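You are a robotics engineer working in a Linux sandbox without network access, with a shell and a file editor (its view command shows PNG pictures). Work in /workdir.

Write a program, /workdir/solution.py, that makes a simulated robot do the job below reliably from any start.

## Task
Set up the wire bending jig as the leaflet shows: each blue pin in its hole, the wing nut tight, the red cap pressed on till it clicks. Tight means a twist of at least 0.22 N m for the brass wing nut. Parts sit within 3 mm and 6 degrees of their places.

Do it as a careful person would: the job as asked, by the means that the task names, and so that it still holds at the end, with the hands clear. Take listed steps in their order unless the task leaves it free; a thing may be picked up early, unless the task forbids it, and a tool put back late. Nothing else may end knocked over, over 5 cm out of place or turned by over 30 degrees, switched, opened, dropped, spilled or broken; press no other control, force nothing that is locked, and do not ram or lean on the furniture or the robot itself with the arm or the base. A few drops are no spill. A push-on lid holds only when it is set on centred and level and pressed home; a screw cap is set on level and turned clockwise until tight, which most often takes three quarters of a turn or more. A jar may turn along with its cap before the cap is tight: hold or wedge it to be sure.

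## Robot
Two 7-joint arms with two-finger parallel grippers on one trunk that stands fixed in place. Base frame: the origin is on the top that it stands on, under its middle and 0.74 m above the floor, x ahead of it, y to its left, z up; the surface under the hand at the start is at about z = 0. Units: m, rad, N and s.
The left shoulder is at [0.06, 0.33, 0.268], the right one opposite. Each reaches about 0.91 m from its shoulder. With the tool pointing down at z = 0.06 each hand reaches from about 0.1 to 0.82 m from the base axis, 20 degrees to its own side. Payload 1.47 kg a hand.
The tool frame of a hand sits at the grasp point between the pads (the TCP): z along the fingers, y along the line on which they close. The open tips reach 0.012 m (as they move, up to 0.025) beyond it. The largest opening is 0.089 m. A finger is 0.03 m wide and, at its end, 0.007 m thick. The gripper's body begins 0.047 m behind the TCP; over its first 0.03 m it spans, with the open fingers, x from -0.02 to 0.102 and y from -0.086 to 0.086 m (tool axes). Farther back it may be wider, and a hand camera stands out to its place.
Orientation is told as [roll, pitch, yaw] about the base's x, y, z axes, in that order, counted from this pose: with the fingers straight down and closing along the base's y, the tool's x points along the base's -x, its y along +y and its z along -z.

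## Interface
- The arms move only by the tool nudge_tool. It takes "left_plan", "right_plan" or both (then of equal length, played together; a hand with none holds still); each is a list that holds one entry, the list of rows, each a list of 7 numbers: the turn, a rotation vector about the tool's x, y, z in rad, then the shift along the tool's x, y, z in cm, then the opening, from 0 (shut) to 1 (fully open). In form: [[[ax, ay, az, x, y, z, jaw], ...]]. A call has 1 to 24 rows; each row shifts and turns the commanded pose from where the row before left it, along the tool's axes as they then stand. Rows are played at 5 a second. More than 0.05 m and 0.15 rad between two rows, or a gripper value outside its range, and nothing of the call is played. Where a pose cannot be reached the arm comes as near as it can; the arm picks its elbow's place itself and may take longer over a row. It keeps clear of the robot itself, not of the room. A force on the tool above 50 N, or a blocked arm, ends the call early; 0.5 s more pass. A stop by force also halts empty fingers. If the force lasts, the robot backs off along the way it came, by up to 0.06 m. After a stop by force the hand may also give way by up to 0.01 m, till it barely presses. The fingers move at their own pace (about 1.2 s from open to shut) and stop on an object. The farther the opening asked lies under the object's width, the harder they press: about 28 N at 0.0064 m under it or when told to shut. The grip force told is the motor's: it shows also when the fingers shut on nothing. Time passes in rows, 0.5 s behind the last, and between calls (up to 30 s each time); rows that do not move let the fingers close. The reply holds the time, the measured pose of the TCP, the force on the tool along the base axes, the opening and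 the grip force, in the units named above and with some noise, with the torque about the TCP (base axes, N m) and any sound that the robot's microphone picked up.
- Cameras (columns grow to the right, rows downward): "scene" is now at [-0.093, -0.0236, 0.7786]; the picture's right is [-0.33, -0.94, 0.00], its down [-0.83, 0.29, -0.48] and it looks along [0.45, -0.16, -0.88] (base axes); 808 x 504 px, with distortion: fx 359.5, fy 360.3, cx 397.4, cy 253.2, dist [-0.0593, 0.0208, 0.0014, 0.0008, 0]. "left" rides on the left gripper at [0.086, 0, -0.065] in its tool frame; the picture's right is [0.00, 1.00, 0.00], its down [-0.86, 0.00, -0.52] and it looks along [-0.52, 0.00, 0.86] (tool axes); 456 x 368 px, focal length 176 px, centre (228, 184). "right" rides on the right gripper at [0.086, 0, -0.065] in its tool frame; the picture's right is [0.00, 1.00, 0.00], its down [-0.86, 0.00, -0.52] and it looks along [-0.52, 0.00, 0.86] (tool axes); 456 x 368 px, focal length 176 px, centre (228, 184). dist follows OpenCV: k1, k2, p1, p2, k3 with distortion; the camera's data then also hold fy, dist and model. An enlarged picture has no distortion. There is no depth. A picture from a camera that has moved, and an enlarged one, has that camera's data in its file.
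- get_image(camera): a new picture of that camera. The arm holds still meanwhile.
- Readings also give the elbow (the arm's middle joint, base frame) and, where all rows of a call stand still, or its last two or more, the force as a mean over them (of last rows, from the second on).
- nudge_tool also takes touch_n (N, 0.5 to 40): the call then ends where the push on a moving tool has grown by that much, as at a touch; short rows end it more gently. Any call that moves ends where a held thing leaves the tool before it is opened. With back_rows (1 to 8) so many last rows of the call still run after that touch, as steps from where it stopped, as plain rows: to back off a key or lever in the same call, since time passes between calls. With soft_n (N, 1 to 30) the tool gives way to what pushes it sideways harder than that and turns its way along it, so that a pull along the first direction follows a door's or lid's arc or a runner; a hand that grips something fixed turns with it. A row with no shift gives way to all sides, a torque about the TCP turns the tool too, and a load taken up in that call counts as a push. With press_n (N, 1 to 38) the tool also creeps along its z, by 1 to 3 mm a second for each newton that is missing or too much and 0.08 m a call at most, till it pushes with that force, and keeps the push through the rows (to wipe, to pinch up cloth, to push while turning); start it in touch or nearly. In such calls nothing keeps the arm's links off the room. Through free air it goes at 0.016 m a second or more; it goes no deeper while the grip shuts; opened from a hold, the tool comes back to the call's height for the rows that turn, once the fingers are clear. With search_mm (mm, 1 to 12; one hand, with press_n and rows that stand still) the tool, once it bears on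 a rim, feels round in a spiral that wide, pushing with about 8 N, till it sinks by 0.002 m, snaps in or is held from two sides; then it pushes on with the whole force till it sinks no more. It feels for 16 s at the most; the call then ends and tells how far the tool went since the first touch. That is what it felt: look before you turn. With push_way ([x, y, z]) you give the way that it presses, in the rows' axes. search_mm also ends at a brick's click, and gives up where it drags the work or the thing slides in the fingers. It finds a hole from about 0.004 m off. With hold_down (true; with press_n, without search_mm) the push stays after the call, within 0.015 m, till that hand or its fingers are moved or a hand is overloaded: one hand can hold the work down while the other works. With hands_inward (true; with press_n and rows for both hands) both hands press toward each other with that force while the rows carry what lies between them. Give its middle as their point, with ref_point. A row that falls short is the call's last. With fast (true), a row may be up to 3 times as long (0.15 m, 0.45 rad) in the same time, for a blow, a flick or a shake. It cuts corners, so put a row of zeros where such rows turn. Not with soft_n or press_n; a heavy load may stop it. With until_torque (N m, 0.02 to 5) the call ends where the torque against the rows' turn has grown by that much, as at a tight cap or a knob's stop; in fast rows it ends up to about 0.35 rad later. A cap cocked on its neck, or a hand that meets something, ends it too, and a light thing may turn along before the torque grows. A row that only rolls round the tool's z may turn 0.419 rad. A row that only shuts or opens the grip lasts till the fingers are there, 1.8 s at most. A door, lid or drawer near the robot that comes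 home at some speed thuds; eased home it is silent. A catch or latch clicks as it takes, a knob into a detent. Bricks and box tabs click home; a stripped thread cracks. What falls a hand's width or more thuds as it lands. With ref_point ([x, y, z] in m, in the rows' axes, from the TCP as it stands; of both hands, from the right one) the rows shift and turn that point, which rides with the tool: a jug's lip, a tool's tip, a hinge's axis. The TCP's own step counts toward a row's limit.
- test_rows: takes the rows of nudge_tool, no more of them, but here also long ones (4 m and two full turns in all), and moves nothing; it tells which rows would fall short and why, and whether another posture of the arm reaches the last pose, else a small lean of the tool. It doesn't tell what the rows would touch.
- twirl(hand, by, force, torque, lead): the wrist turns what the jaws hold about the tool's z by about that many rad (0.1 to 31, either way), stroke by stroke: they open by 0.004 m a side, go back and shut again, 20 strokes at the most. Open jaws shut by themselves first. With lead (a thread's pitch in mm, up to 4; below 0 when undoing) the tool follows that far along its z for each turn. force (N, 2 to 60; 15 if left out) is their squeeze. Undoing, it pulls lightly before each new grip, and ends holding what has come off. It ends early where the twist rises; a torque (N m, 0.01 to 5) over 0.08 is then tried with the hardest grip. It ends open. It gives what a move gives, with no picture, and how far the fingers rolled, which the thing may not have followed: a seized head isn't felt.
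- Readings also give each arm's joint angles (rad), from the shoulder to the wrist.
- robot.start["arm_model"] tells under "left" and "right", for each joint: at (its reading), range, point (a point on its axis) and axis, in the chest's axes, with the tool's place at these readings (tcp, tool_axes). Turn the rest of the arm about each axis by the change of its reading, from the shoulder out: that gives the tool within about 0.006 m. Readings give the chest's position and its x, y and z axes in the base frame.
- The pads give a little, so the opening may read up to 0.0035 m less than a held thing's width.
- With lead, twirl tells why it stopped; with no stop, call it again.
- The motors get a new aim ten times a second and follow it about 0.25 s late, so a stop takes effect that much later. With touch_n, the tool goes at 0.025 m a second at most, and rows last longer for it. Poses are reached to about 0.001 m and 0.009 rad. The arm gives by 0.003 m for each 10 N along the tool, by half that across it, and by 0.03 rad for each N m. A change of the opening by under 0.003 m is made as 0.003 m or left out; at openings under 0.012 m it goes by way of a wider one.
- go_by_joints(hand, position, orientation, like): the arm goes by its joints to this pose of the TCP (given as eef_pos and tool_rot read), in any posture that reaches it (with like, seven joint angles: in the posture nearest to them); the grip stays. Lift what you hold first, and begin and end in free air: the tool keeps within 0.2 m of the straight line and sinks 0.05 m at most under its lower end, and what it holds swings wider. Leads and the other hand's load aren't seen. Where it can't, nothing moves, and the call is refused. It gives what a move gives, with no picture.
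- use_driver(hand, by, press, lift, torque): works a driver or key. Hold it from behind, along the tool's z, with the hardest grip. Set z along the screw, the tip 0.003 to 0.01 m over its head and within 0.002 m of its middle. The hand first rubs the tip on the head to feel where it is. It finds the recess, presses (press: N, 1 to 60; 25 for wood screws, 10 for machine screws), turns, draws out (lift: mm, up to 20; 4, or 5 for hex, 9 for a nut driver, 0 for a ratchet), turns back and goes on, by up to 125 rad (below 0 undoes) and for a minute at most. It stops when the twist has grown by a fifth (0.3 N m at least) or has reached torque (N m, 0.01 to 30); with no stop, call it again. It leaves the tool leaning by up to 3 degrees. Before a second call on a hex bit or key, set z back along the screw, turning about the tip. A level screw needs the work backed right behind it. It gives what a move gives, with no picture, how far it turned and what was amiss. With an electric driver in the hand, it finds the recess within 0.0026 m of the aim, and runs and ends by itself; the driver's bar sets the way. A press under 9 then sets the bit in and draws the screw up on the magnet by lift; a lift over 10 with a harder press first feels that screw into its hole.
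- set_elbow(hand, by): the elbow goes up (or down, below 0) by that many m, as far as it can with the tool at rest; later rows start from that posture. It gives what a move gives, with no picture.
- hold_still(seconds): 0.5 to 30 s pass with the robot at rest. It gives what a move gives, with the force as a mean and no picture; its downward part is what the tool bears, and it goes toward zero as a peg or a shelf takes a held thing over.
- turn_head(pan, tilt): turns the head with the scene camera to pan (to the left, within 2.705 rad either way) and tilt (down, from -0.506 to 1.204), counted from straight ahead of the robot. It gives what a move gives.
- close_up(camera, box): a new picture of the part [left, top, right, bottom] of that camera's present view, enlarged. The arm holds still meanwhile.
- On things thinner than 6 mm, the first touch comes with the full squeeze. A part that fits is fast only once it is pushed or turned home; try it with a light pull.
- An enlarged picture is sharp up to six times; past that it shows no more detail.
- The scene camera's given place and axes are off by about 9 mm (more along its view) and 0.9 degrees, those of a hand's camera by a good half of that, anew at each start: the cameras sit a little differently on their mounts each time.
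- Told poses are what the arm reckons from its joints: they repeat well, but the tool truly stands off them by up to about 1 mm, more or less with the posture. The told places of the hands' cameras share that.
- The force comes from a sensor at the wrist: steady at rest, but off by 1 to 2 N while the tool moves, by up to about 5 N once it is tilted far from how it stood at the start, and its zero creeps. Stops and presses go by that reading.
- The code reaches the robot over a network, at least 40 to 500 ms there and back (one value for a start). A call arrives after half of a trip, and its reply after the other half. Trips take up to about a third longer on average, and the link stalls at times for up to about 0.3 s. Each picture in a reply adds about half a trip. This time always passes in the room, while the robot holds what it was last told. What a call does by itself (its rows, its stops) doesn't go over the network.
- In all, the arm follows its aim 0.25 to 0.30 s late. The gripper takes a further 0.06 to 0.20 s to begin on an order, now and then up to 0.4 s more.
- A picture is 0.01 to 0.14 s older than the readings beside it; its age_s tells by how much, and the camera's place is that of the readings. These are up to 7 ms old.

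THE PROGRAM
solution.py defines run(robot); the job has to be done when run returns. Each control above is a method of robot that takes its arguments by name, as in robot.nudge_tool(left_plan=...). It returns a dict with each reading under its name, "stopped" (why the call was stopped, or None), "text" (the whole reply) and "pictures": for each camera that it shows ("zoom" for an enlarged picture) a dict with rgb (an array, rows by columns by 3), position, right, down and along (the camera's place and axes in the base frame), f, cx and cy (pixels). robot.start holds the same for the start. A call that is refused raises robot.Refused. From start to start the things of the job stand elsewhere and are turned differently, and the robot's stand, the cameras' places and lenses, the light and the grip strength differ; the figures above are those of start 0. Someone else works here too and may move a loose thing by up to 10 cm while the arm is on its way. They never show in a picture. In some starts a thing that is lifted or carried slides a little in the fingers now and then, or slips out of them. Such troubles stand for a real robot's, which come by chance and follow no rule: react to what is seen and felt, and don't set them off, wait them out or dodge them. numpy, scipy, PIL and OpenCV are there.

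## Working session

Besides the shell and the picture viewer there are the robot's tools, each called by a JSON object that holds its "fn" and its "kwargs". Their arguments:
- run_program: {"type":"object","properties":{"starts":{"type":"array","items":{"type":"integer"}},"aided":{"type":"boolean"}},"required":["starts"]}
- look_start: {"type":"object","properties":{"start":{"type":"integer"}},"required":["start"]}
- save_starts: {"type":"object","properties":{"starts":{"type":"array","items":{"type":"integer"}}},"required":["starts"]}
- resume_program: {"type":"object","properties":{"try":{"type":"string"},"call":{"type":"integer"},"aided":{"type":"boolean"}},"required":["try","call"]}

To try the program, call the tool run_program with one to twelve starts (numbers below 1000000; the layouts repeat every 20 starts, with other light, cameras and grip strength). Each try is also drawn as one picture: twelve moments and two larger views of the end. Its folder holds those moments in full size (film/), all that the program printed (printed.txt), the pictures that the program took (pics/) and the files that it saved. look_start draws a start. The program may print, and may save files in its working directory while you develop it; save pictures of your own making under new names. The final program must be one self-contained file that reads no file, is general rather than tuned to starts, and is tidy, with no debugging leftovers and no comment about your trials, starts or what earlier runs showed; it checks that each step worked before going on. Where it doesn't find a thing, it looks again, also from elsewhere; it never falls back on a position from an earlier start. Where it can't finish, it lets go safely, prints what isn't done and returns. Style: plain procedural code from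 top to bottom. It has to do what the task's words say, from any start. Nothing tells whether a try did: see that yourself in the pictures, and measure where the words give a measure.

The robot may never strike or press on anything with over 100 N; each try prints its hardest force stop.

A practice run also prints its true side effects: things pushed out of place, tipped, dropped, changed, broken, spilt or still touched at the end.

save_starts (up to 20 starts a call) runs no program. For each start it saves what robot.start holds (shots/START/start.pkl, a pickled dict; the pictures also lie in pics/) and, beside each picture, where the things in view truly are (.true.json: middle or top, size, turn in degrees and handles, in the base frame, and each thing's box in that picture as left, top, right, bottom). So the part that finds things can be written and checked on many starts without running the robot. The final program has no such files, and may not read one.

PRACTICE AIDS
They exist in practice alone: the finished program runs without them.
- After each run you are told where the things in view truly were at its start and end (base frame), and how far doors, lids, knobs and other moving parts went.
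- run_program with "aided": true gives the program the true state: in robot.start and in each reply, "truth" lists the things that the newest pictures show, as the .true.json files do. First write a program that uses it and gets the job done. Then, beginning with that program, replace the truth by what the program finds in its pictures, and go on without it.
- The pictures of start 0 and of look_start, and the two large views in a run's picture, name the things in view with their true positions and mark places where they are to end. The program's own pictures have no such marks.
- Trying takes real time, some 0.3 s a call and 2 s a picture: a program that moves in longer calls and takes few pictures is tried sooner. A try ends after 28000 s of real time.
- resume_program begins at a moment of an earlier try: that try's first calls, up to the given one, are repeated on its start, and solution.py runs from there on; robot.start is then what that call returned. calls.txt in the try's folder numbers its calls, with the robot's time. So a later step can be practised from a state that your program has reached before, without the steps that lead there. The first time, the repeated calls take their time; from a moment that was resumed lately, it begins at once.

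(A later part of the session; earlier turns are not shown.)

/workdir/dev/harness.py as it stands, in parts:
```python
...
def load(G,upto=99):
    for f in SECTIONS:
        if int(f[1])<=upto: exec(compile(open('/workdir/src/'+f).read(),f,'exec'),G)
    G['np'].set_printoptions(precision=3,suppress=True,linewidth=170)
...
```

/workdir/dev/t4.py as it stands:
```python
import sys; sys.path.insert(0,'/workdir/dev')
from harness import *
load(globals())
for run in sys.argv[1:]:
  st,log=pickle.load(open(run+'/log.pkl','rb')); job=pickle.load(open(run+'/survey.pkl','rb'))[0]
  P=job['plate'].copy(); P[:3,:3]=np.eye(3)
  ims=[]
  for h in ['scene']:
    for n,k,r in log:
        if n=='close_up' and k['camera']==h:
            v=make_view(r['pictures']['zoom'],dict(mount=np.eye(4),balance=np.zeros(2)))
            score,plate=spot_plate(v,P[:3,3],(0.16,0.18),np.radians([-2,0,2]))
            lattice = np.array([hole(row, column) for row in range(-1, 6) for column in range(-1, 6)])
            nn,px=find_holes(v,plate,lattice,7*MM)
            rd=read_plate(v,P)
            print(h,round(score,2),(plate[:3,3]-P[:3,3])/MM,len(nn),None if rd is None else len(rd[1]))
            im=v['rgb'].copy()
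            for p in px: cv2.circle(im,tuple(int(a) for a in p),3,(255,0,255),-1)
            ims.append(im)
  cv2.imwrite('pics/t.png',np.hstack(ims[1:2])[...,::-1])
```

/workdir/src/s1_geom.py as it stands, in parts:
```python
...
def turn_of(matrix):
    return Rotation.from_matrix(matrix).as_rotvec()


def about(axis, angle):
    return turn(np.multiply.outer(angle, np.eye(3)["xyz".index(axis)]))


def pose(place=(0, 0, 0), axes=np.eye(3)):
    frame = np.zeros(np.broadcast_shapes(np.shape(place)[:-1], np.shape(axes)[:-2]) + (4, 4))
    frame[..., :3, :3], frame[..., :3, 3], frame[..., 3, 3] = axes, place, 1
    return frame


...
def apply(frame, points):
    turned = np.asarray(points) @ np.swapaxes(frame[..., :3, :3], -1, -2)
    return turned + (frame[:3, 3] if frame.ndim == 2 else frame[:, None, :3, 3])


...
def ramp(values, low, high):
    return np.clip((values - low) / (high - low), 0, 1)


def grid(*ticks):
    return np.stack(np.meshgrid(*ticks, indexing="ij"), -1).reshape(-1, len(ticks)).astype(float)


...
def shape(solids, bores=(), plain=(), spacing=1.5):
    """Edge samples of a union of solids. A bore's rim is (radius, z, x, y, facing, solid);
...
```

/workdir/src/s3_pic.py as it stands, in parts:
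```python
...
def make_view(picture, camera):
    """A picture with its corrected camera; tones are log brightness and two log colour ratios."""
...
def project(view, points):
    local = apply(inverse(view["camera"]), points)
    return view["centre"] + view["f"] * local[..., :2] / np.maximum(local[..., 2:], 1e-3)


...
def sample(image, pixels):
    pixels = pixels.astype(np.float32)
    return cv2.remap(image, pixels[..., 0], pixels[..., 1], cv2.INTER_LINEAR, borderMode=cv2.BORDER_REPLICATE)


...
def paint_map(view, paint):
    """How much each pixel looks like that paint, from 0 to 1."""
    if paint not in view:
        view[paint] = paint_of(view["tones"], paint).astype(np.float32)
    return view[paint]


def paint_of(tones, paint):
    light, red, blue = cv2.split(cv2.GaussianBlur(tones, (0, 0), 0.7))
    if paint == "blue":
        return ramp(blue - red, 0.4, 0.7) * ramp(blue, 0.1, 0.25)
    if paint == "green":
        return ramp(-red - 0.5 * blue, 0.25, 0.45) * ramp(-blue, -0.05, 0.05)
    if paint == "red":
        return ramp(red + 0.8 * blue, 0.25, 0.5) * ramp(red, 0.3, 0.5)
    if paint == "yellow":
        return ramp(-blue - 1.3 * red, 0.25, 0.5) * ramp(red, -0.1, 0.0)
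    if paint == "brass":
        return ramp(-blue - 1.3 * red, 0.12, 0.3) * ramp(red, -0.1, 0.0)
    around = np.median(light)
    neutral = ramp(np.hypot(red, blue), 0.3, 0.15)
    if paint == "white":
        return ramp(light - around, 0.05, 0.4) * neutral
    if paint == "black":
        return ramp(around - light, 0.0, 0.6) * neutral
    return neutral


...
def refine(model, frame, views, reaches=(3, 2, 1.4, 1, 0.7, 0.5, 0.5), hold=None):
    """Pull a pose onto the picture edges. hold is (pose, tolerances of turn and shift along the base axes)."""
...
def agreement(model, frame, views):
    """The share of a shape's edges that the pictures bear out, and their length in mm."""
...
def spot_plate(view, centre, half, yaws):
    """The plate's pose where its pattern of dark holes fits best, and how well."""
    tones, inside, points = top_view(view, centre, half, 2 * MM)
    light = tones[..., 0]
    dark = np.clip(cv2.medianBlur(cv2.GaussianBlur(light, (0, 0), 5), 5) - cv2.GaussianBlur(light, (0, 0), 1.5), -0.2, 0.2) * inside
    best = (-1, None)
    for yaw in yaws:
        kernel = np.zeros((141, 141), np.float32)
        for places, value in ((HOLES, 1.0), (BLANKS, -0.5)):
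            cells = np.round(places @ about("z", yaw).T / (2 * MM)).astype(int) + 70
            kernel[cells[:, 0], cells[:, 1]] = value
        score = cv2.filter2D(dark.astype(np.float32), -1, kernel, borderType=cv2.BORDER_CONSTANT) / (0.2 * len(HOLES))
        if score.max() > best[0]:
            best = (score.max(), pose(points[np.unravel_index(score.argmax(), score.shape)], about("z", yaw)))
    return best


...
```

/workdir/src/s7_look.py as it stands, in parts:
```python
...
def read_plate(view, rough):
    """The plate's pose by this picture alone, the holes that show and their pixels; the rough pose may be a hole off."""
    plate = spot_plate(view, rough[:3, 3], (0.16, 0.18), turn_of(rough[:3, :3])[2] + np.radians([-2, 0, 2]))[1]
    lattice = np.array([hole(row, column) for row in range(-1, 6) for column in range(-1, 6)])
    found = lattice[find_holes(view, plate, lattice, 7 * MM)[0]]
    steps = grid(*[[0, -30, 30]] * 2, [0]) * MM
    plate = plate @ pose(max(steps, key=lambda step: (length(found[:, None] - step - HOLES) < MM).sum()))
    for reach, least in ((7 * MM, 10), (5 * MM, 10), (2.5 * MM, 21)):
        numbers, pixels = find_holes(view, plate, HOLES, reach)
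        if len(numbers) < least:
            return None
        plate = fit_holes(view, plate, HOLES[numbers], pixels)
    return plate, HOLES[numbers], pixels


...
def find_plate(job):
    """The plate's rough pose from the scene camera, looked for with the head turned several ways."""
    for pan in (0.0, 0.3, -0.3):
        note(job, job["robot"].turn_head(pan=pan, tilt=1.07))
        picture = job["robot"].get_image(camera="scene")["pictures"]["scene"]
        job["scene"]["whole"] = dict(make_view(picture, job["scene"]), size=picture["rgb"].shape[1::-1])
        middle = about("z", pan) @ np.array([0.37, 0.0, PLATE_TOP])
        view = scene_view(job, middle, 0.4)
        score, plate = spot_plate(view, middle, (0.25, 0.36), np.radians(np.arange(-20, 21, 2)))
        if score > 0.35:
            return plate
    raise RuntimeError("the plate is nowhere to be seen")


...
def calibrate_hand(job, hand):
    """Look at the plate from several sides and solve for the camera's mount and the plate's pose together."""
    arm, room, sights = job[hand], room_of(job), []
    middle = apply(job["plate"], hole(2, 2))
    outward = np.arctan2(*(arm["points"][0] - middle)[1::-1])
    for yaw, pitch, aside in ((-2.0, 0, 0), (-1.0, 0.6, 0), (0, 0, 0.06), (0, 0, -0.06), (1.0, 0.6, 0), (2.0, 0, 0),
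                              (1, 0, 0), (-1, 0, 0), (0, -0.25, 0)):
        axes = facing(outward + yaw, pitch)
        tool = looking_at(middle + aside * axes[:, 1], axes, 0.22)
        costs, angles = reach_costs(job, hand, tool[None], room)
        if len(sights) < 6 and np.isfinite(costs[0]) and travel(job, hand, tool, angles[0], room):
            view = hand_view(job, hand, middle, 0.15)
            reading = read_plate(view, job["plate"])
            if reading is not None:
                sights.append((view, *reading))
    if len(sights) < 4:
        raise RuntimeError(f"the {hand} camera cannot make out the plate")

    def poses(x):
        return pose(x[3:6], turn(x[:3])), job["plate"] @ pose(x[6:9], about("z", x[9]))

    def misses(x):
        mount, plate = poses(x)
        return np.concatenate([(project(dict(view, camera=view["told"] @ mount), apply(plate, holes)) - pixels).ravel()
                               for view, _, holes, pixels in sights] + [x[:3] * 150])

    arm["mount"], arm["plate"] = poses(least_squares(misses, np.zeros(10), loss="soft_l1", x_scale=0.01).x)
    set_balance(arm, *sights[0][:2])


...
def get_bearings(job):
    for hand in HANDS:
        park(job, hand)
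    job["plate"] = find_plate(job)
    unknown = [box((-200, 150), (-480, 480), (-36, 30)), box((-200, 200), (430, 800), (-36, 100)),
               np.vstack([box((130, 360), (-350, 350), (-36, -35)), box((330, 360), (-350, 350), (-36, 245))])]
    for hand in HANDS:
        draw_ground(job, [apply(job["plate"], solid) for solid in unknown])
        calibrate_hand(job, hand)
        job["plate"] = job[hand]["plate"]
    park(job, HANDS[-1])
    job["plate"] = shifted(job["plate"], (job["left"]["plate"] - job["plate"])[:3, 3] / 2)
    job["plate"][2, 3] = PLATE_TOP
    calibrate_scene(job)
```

View /workdir/pics/t.png

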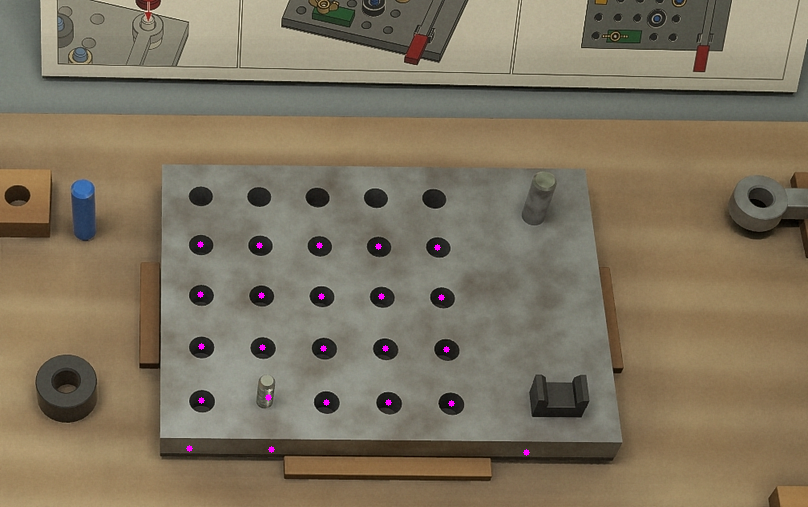

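```bash
cd /workdir && python - <<'EOF'
s=open('src/s3_pic.py').read()
old=s[s.index('    light = tones[..., 0]\n    dark ='):s.index('        if score.max() > best[0]')]
new='''    light = cv2.GaussianBlur(tones[..., 0], (0, 0), 1.0)
    around = np.min([np.roll(light, cells, axis) for cells in (-6, 6) for axis in (0, 1)], axis=0)
    dark = cv2.GaussianBlur(ramp(around - light, 0, 0.2) * inside, (0, 0), 1.0)
    best = (-1, None)
    for yaw in yaws:
        kernel = np.zeros((141, 141), np.float32)
        cells = np.round(HOLES @ about("z", yaw).T / (2 * MM)).astype(int) + 70
        kernel[cells[:, 0], cells[:, 1]] = 1 / len(HOLES)
        score = cv2.filter2D(dark, -1, kernel, borderType=cv2.BORDER_CONSTANT)
'''
s=s.replace(old,new)
open('src/s3_pic.py','w').write(s)
s=open('src/s7_look.py').read()
old=s[s.index('    lattice = np.array'):s.index('    for reach, least')]
s=s.replace(old,'').replace('; the rough pose may be a hole off','').replace('if score > 0.35','if score > 0.6')
open('src/s7_look.py','w').write(s)
EOF
python dev/t4.py runs/016_start35 | head -4;  python dev/recal.py; python - <<'EOF'
import sys,glob; sys.path.insert(0,'/workdir/dev')
from harness import *
load(globals())
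for run in sorted(glob.glob('runs/01[56]_*')):
    st,log=pickle.load(open(run+'/log.pkl','rb'));job=pickle.load(open('data/s%s.pkl'%run[-2:],'rb'))[0]
    p=[r['pictures']['zoom'] for n,k,r in log if n=='close_up' and k['camera']=='scene'][0]
    sc,P=spot_plate(make_view(p,dict(mount=np.eye(4),balance=np.zeros(2))),np.array([.37,0,.036]),(0.25, 0.36), np.radians(np.arange(-20, 21, 2)))
    print(round(sc,2),((P-job['plate'])[:2,3]/MM).round(),round(np.degrees(turn_of(P[:3,:3])[2])),end=' | ')
EOF
```

```text
scene 0.96 [-22.  12.   0.] 26 24
scene 0.97 [-22.  12.   0.] 26 24
scene 0.0 [-158.   90.    0.] 1 None
scene 0.46 [-82.  14.   0.] 12 None
20 [ 1.1  1.  -0.3] [-0.4  0.  -0.3] -0.21 -0.14 [-3. -4. -1.]
21 [ 0.8  1.  -1.1] [-0.6 -1.   0.1] -0.15 -0.09 [  6.  -9. -21.]
22 [ 1.7  0.8 -0.6] [-1.1  0.5  0.4] -0.05 0.03 [-6.  6.  7.]
23 [ 0.3  1.1 -0.5] [-0.1 -0.7  0. ] 0.08 -0.14 [ 8. -3.  3.]
24 [0.8 0.9 0.4] [-0.8  0.   0.1] 0.01 -0.05 [-5. -3. -7.]
25 [-0.5 -1.5 -2.5] [ 0.6  0.8 -0. ] -0.1 0.03 [ 5. -1. 15.]
26 [-0.   0.2 -0.3] [-1.5 -0.  -0. ] -0.14 -0.01 [5. 2. 8.]
27 [-0.8 -0.3 -1.8] [ 0.7 -1.2  0.4] -0.07 0.11 [ 6. -4. -1.]
28 [-0.6  1.2 -0.5] [-0.1  0.   0.9] -0.03 0.12 [4. 3. 5.]
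29 [-2.1  1.2  0.6] [ 1.3 -0.5 -0.2] -0.1 -0.01 [ 8.  6. 15.]
30 [-1.2  1.1  0.5] [ 0.8 -0.9  0. ] 0.01 -0.02 [-2.  1. -3.]
31 [-0.1  1.4  0.3] [ 0.7 -1.6 -1.8] -0.27 0.07 [ -9. -10.  16.]
32 [ 0.3  0.9 -0.2] [-1.  -0.1 -0.4] 0.18 -0.1 [ 1. -1. 24.]
33 [-0.8 -0.4 -1.2] [ 1.4 -0.4  0.4] -0.04 -0.11 [ 12.  -1. -12.]
34 [-0.4  0.7 -0.6] [ 1.8 -1.6  0.2] 0.07 -0.12 [ 7.  1. -1.]
35 [ 0.3  0.6 -0.5] [ 0.  -1.6  0.5] 0.09 -0.04 [ 6. -7. -7.]
36 [ 0.3  1.1 -0.7] [-0.5 -1.6 -0.7] 0.04 -0.14 [-2.  0. 21.]
37 [-1.  -0.1 -0.4] [0.8 0.  0.2] 0.1 0.04 [  2.  -6. -13.]
38 [ 0.6  0.2 -1.7] [-1.2 -1.4 -0.2] 0.08 -0.01 [ 4.  9. 17.]
39 [ 1.7  0.3 -1.3] [-1.1  1.2  1. ] 0.21 0.11 [-1.  3. -3.]
0.98 [-7.  2.] 0 | 0.95 [-19.   4.] 0 | 0.99 [ 7. -9.] 0 | 0.99 [11.  2.] 0 | 0.98 [-1. -8.] 0 | 0.97 [3. 2.] 0 | 0.98 [-4.  8.] 0 | 0.98 [3. 7.] 0 | 0.97 [23. -5.] 0 | 0.97 [11. 12.] 0 | 0.99 [ -9. -14.] 0 | 0.99 [-15. -16.] 0 | 0.98 [-17.  16.] 0 | 0.97 [-9. -6.] 0 | 0.99 [-4. 16.] 0 | 0.96 [-23.  12.] 0 | 0.96 [9. 2.] 0 | 0.99 [-1.  2.] 0 | 0.96 [19.  7.] 0 | 0.99 [ 1. 11.] 0 | 
```

```bash
cd /workdir && python - <<'EOF'
s=open('src/s7_look.py').read()
s=s.replace('job["plate"] @ pose(x[6:9], about("z", x[9]))','job["plate"] @ pose((x[6], x[7], 0), about("z", x[8]))').replace('least_squares(misses, np.zeros(10)','least_squares(misses, np.zeros(9)')
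s=s.replace('''    job["plate"][2, 3] = PLATE_TOP\n''','')
open('src/s7_look.py','w').write(s)
EOF
python dev/recal.py | cut -c1-50 | paste - - ; cat > dev/t5.py <<'EOF'
import sys,glob; sys.path.insert(0,'/workdir/dev')
from harness import *
load(globals())
W=0.42
for H in (0.301,0.305):
  def outline(m):
    a=np.linspace(-1,1,12)[1:-1]
    return np.vstack([grid([0],a*W/2,[-m,H+m]),grid([0],[-W/2-m,W/2+m],(a+1)*H/2)])
  sheet=shape([box((0,3),(-210,210),(0,H/MM))],spacing=5)
  for f in sorted(glob.glob('data/s*.pkl'))[::2]:
    job,views,truth,_=pickle.load(open(f,'rb'))
    v=views[6]; P=job['plate']
    g=grid(np.arange(0.13,0.22,0.003),np.arange(-0.2,0.2,0.004),np.radians(np.arange(-4,5,2)))
    F=pose(g*[1,1,0]+P[:3,3]*[1,1,0]+1.5*MM*UP,about('z',g[:,2])@about('y',0.51))
    light=v['tones'][...,0]
    sc=(sample(light,project(v,apply(F,outline(-0.002))))-sample(light,project(v,apply(F,outline(0.002))))).clip(0,0.3).mean(1)
    F=F[sc.argmax()]
    F2=refine(sheet,F,[v],(4,3,2,2),hold=(F,[0.001,0.03,0.03,0.01,0.01,0.002]))
    L=[t for t in truth if 'leaflet' in t['name']]
    print(f[-6:-4],sc.max().round(2),(F[:3,3]-P[:3,3]*[1,1,0])/MM,(F2[:3,3]-P[:3,3]*[1,1,0])/MM,np.degrees(turn_of(F2[:3,:3])),(apply(F2,[0.0,0,0])-L[0]['centre'])/MM if L else '',np.round(agreement(sheet,F2,[v]),2))
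EOF
python dev/t5.py
```

```text
20 [1.1 1.  0. ] [-0.4 -0.   0. ] -0.21 -0.15 [-3.	21 [0.7 1.  0. ] [-0.6 -1.   0. ] -0.14 -0.09 [  6
22 [1.7 0.8 0. ] [-1.1  0.6  0. ] -0.05 0.03 [-6. 	23 [0.3 1.1 0. ] [-0.1 -0.7  0. ] 0.08 -0.14 [ 8. 
24 [0.8 0.9 0. ] [-0.8  0.   0. ] 0.01 -0.05 [-5. 	25 [-0.6 -1.5  0. ] [0.5 0.8 0. ] -0.12 0.03 [ 5. 
26 [-0.   0.2  0. ] [-1.5 -0.   0. ] -0.14 -0.01 [	27 [-0.9 -0.2  0. ] [ 0.7 -1.2  0. ] -0.09 0.11 [ 
28 [-0.6  1.2  0. ] [-0.1  0.1  0. ] -0.03 0.12 [4	29 [-2.   1.2  0. ] [ 1.3 -0.5  0. ] -0.09 -0.01 [
30 [-1.2  1.1  0. ] [ 0.8 -0.9  0. ] 0.0 -0.02 [-2	31 [-0.1  1.4  0. ] [ 0.5 -1.6  0. ] -0.27 0.05 [-
32 [0.3 0.9 0. ] [-1.  -0.1  0. ] 0.18 -0.1 [ 1. -	33 [-0.9 -0.3  0. ] [ 1.4 -0.4  0. ] -0.03 -0.11 [
34 [-0.4  0.7  0. ] [ 1.8 -1.6  0. ] 0.07 -0.12 [ 	35 [0.3 0.6 0. ] [ 0.1 -1.6  0. ] 0.1 -0.03 [ 6. -
36 [0.3 1.1 0. ] [-0.6 -1.6  0. ] 0.03 -0.15 [-2. 	37 [-1.  -0.1  0. ] [0.8 0.  0. ] 0.1 0.04 [  2.  
38 [0.5 0.2 0. ] [-1.2 -1.4  0. ] 0.09 -0.01 [ 4. 	39 [1.7 0.4 0. ] [-1.1  1.2  0. ] 0.22 0.11 [-1.  
20 0.3 [154.   16.    1.5] [150.324  16.498   3.977] [-0.026 29.479 -0.134]  [   0.95 1951.75]
22 0.3 [166.    0.    1.5] [163.836   0.095   4.11 ] [-0.01  29.576  0.011] [ -95.855    0.782 -128.89 ] [   0.95 1953.64]
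24 0.23 [160.  120.    1.5] [157.661 123.026   4.098] [-0.213 29.663  1.074] [ -95.33    -1.51  -128.902] [   0.97 1957.57]
26 0.23 [166.   28.    1.5] [162.808  31.678   4.151] [ 0.219 29.549 -0.777] [ -96.982    0.793 -128.849] [   0.96 1955.54]
28 0.28 [169.   36.    1.5] [165.5    36.976   4.071] [-0.329 29.494  1.315]  [   0.94 1971.6 ]
30 0.27 [160.  -16.    1.5] [158.887 -15.438   3.991] [ 0.463 29.492 -1.745]  [   0.96 1948.32]
32 0.24 [154.  104.    1.5] [151.602 103.893   3.876] [-0.111 29.553  0.668] [ -95.772   -1.708 -129.124] [   0.94 1960.38]
34 0.28 [157.    0.    1.5] [153.22   -1.775   4.048] [-0.157 29.565  0.697] [ -95.08    -2.236 -128.952] [   0.95 1948.15]
36 0.28 [169.   64.    1.5] [164.778  64.945   3.878] [-0.369 29.525  1.468]  [   0.96 1971.41]
38 0.29 [175.  -12.    1.5] [171.309 -11.164   4.026] [ 0.101 29.515 -0.466]  [   0.97 1971.92]
20 0.26 [151.   16.    1.5] [156.422  16.795  -3.608] [ 0.025 27.208 -0.06 ]  [   0.81 1970.04]
22 0.23 [166.    0.    1.5] [169.439  -0.008  -3.171] [-0.021 27.369 -0.001] [ -90.252    0.679 -136.171] [   0.77 1972.07]
24 0.22 [157.  120.    1.5] [156.713 123.015   0.086] [-0.202 29.359  1.093] [ -96.277   -1.521 -132.914] [   0.94 1969.7 ]
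26 0.19 [163.   36.    1.5] [161.785  31.763   0.177] [ 0.212 29.248 -0.828] [ -98.005    0.879 -132.823] [   0.94 1967.58]
28 0.23 [166.   36.    1.5] [172.085  36.892  -3.809] [-0.362 27.084  1.207]  [   0.77 1990.96]
30 0.24 [160.  -16.    1.5] [165.072 -15.723  -3.631] [ 0.449 27.151 -1.695]  [   0.77 1967.04]
32 0.23 [151.  104.    1.5] [150.734 103.896  -0.19 ] [-0.111 29.211  0.658] [ -96.64    -1.704 -133.19 ] [   0.91 1972.67]
34 0.24 [154.    0.    1.5] [158.522  -1.998  -3.047] [-0.195 27.521  0.653] [ -89.777   -2.459 -136.047] [   0.8  1965.57]
36 0.24 [166.   64.    1.5] [171.354  64.955  -4.013] [-0.388 27.085  1.375]  [   0.77 1991.36]
38 0.24 [172.  -12.    1.5] [178.164 -11.368  -4.048] [ 0.083 27.008 -0.471]  [   0.78 1992.25]
```

```bash
cd /workdir && cat > dev/t6.py <<'EOF'
import sys,glob; sys.path.insert(0,'/workdir/dev')
from harness import *
load(globals())
rows=[]
for s in sys.argv[1:]:
    job,views,truth,_=pickle.load(open(f'data/s{s}.pkl','rb'))
    P=job['plate']
    xs,ys=np.arange(0.24,-0.32,-0.002),np.arange(0.62,-0.56,-0.002)
    pts=apply(P,np.dstack([*np.meshgrid(xs,ys,indexing='ij'),np.full((len(xs),len(ys)),-0.015)]))
    px=[project(v,pts) for v in views[:6]]
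    best=np.argmin([np.abs((p-v['centre'])/v['centre']).max(-1) for p,v in zip(px,views)],0)
    def mosaic(f): return np.take_along_axis(np.array([np.atleast_3d(sample(f(v),p)) for p,v in zip(px,views)]),best[None,...,None],0)[0]
    rgb=mosaic(lambda v:v['rgb'])
    a=np.dstack([mosaic(lambda v:paint_map(v,c)) for c in ('red','green','blue')])*255
    b=np.dstack([mosaic(lambda v:paint_map(v,c)) for c in ('brass','white','black')])*255
    rows.append(np.hstack([rgb,a,b]).astype(np.uint8))
cv2.imwrite('pics/t.png',np.vstack(rows)[...,::-1])
EOF
python dev/t6.py 21 22 25 34
```

```text
(no output)
```

View /workdir/pics/t.png

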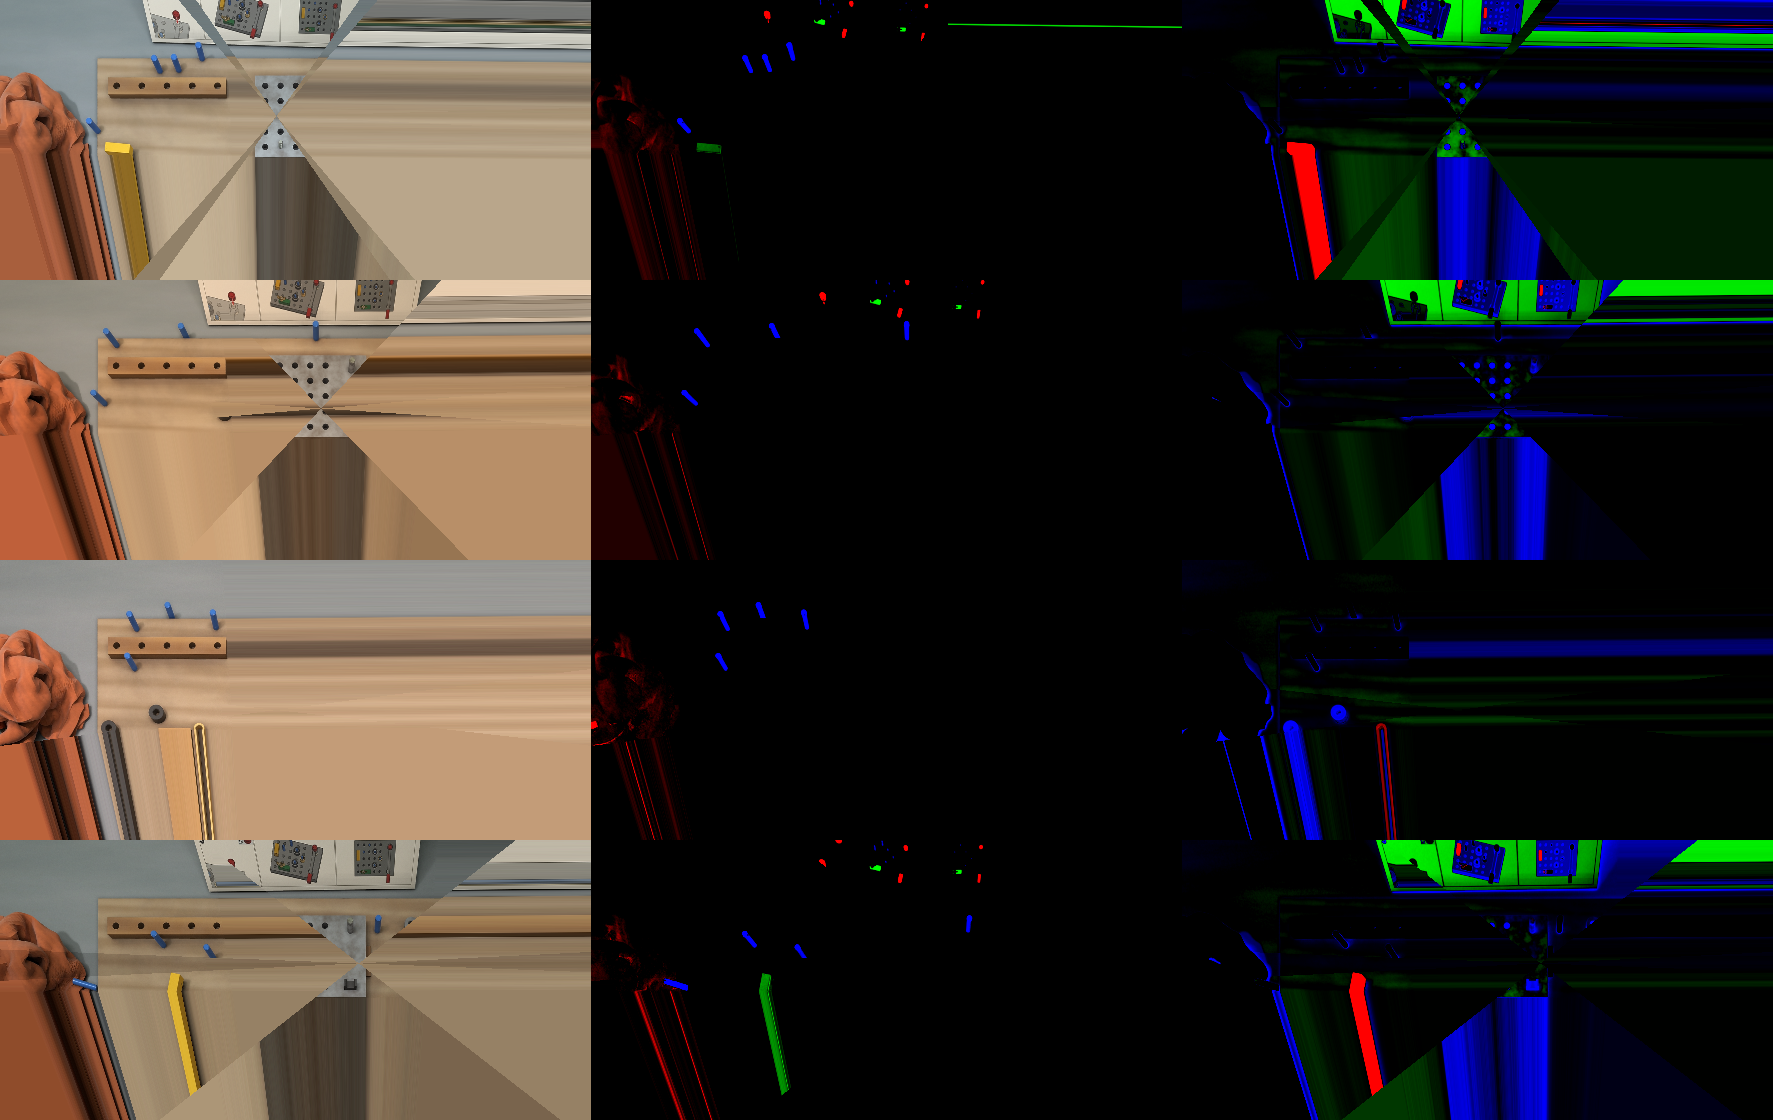

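```bash
cd /workdir && sed -i "s|np.abs((p-v\['centre'\])/v\['centre'\])|np.abs(p/[404,253]-1)|" dev/t6.py && sed -i 's/return ramp(-red - 0.5 \* blue, 0.25, 0.45) \* ramp(-blue, -0.05, 0.05)/return ramp(-red, 0.2, 0.4) * ramp(-blue, -0.05, 0.05)/' src/s3_pic.py && python dev/t6.py 21 22 25 34 37
```

```text
(no output)
```

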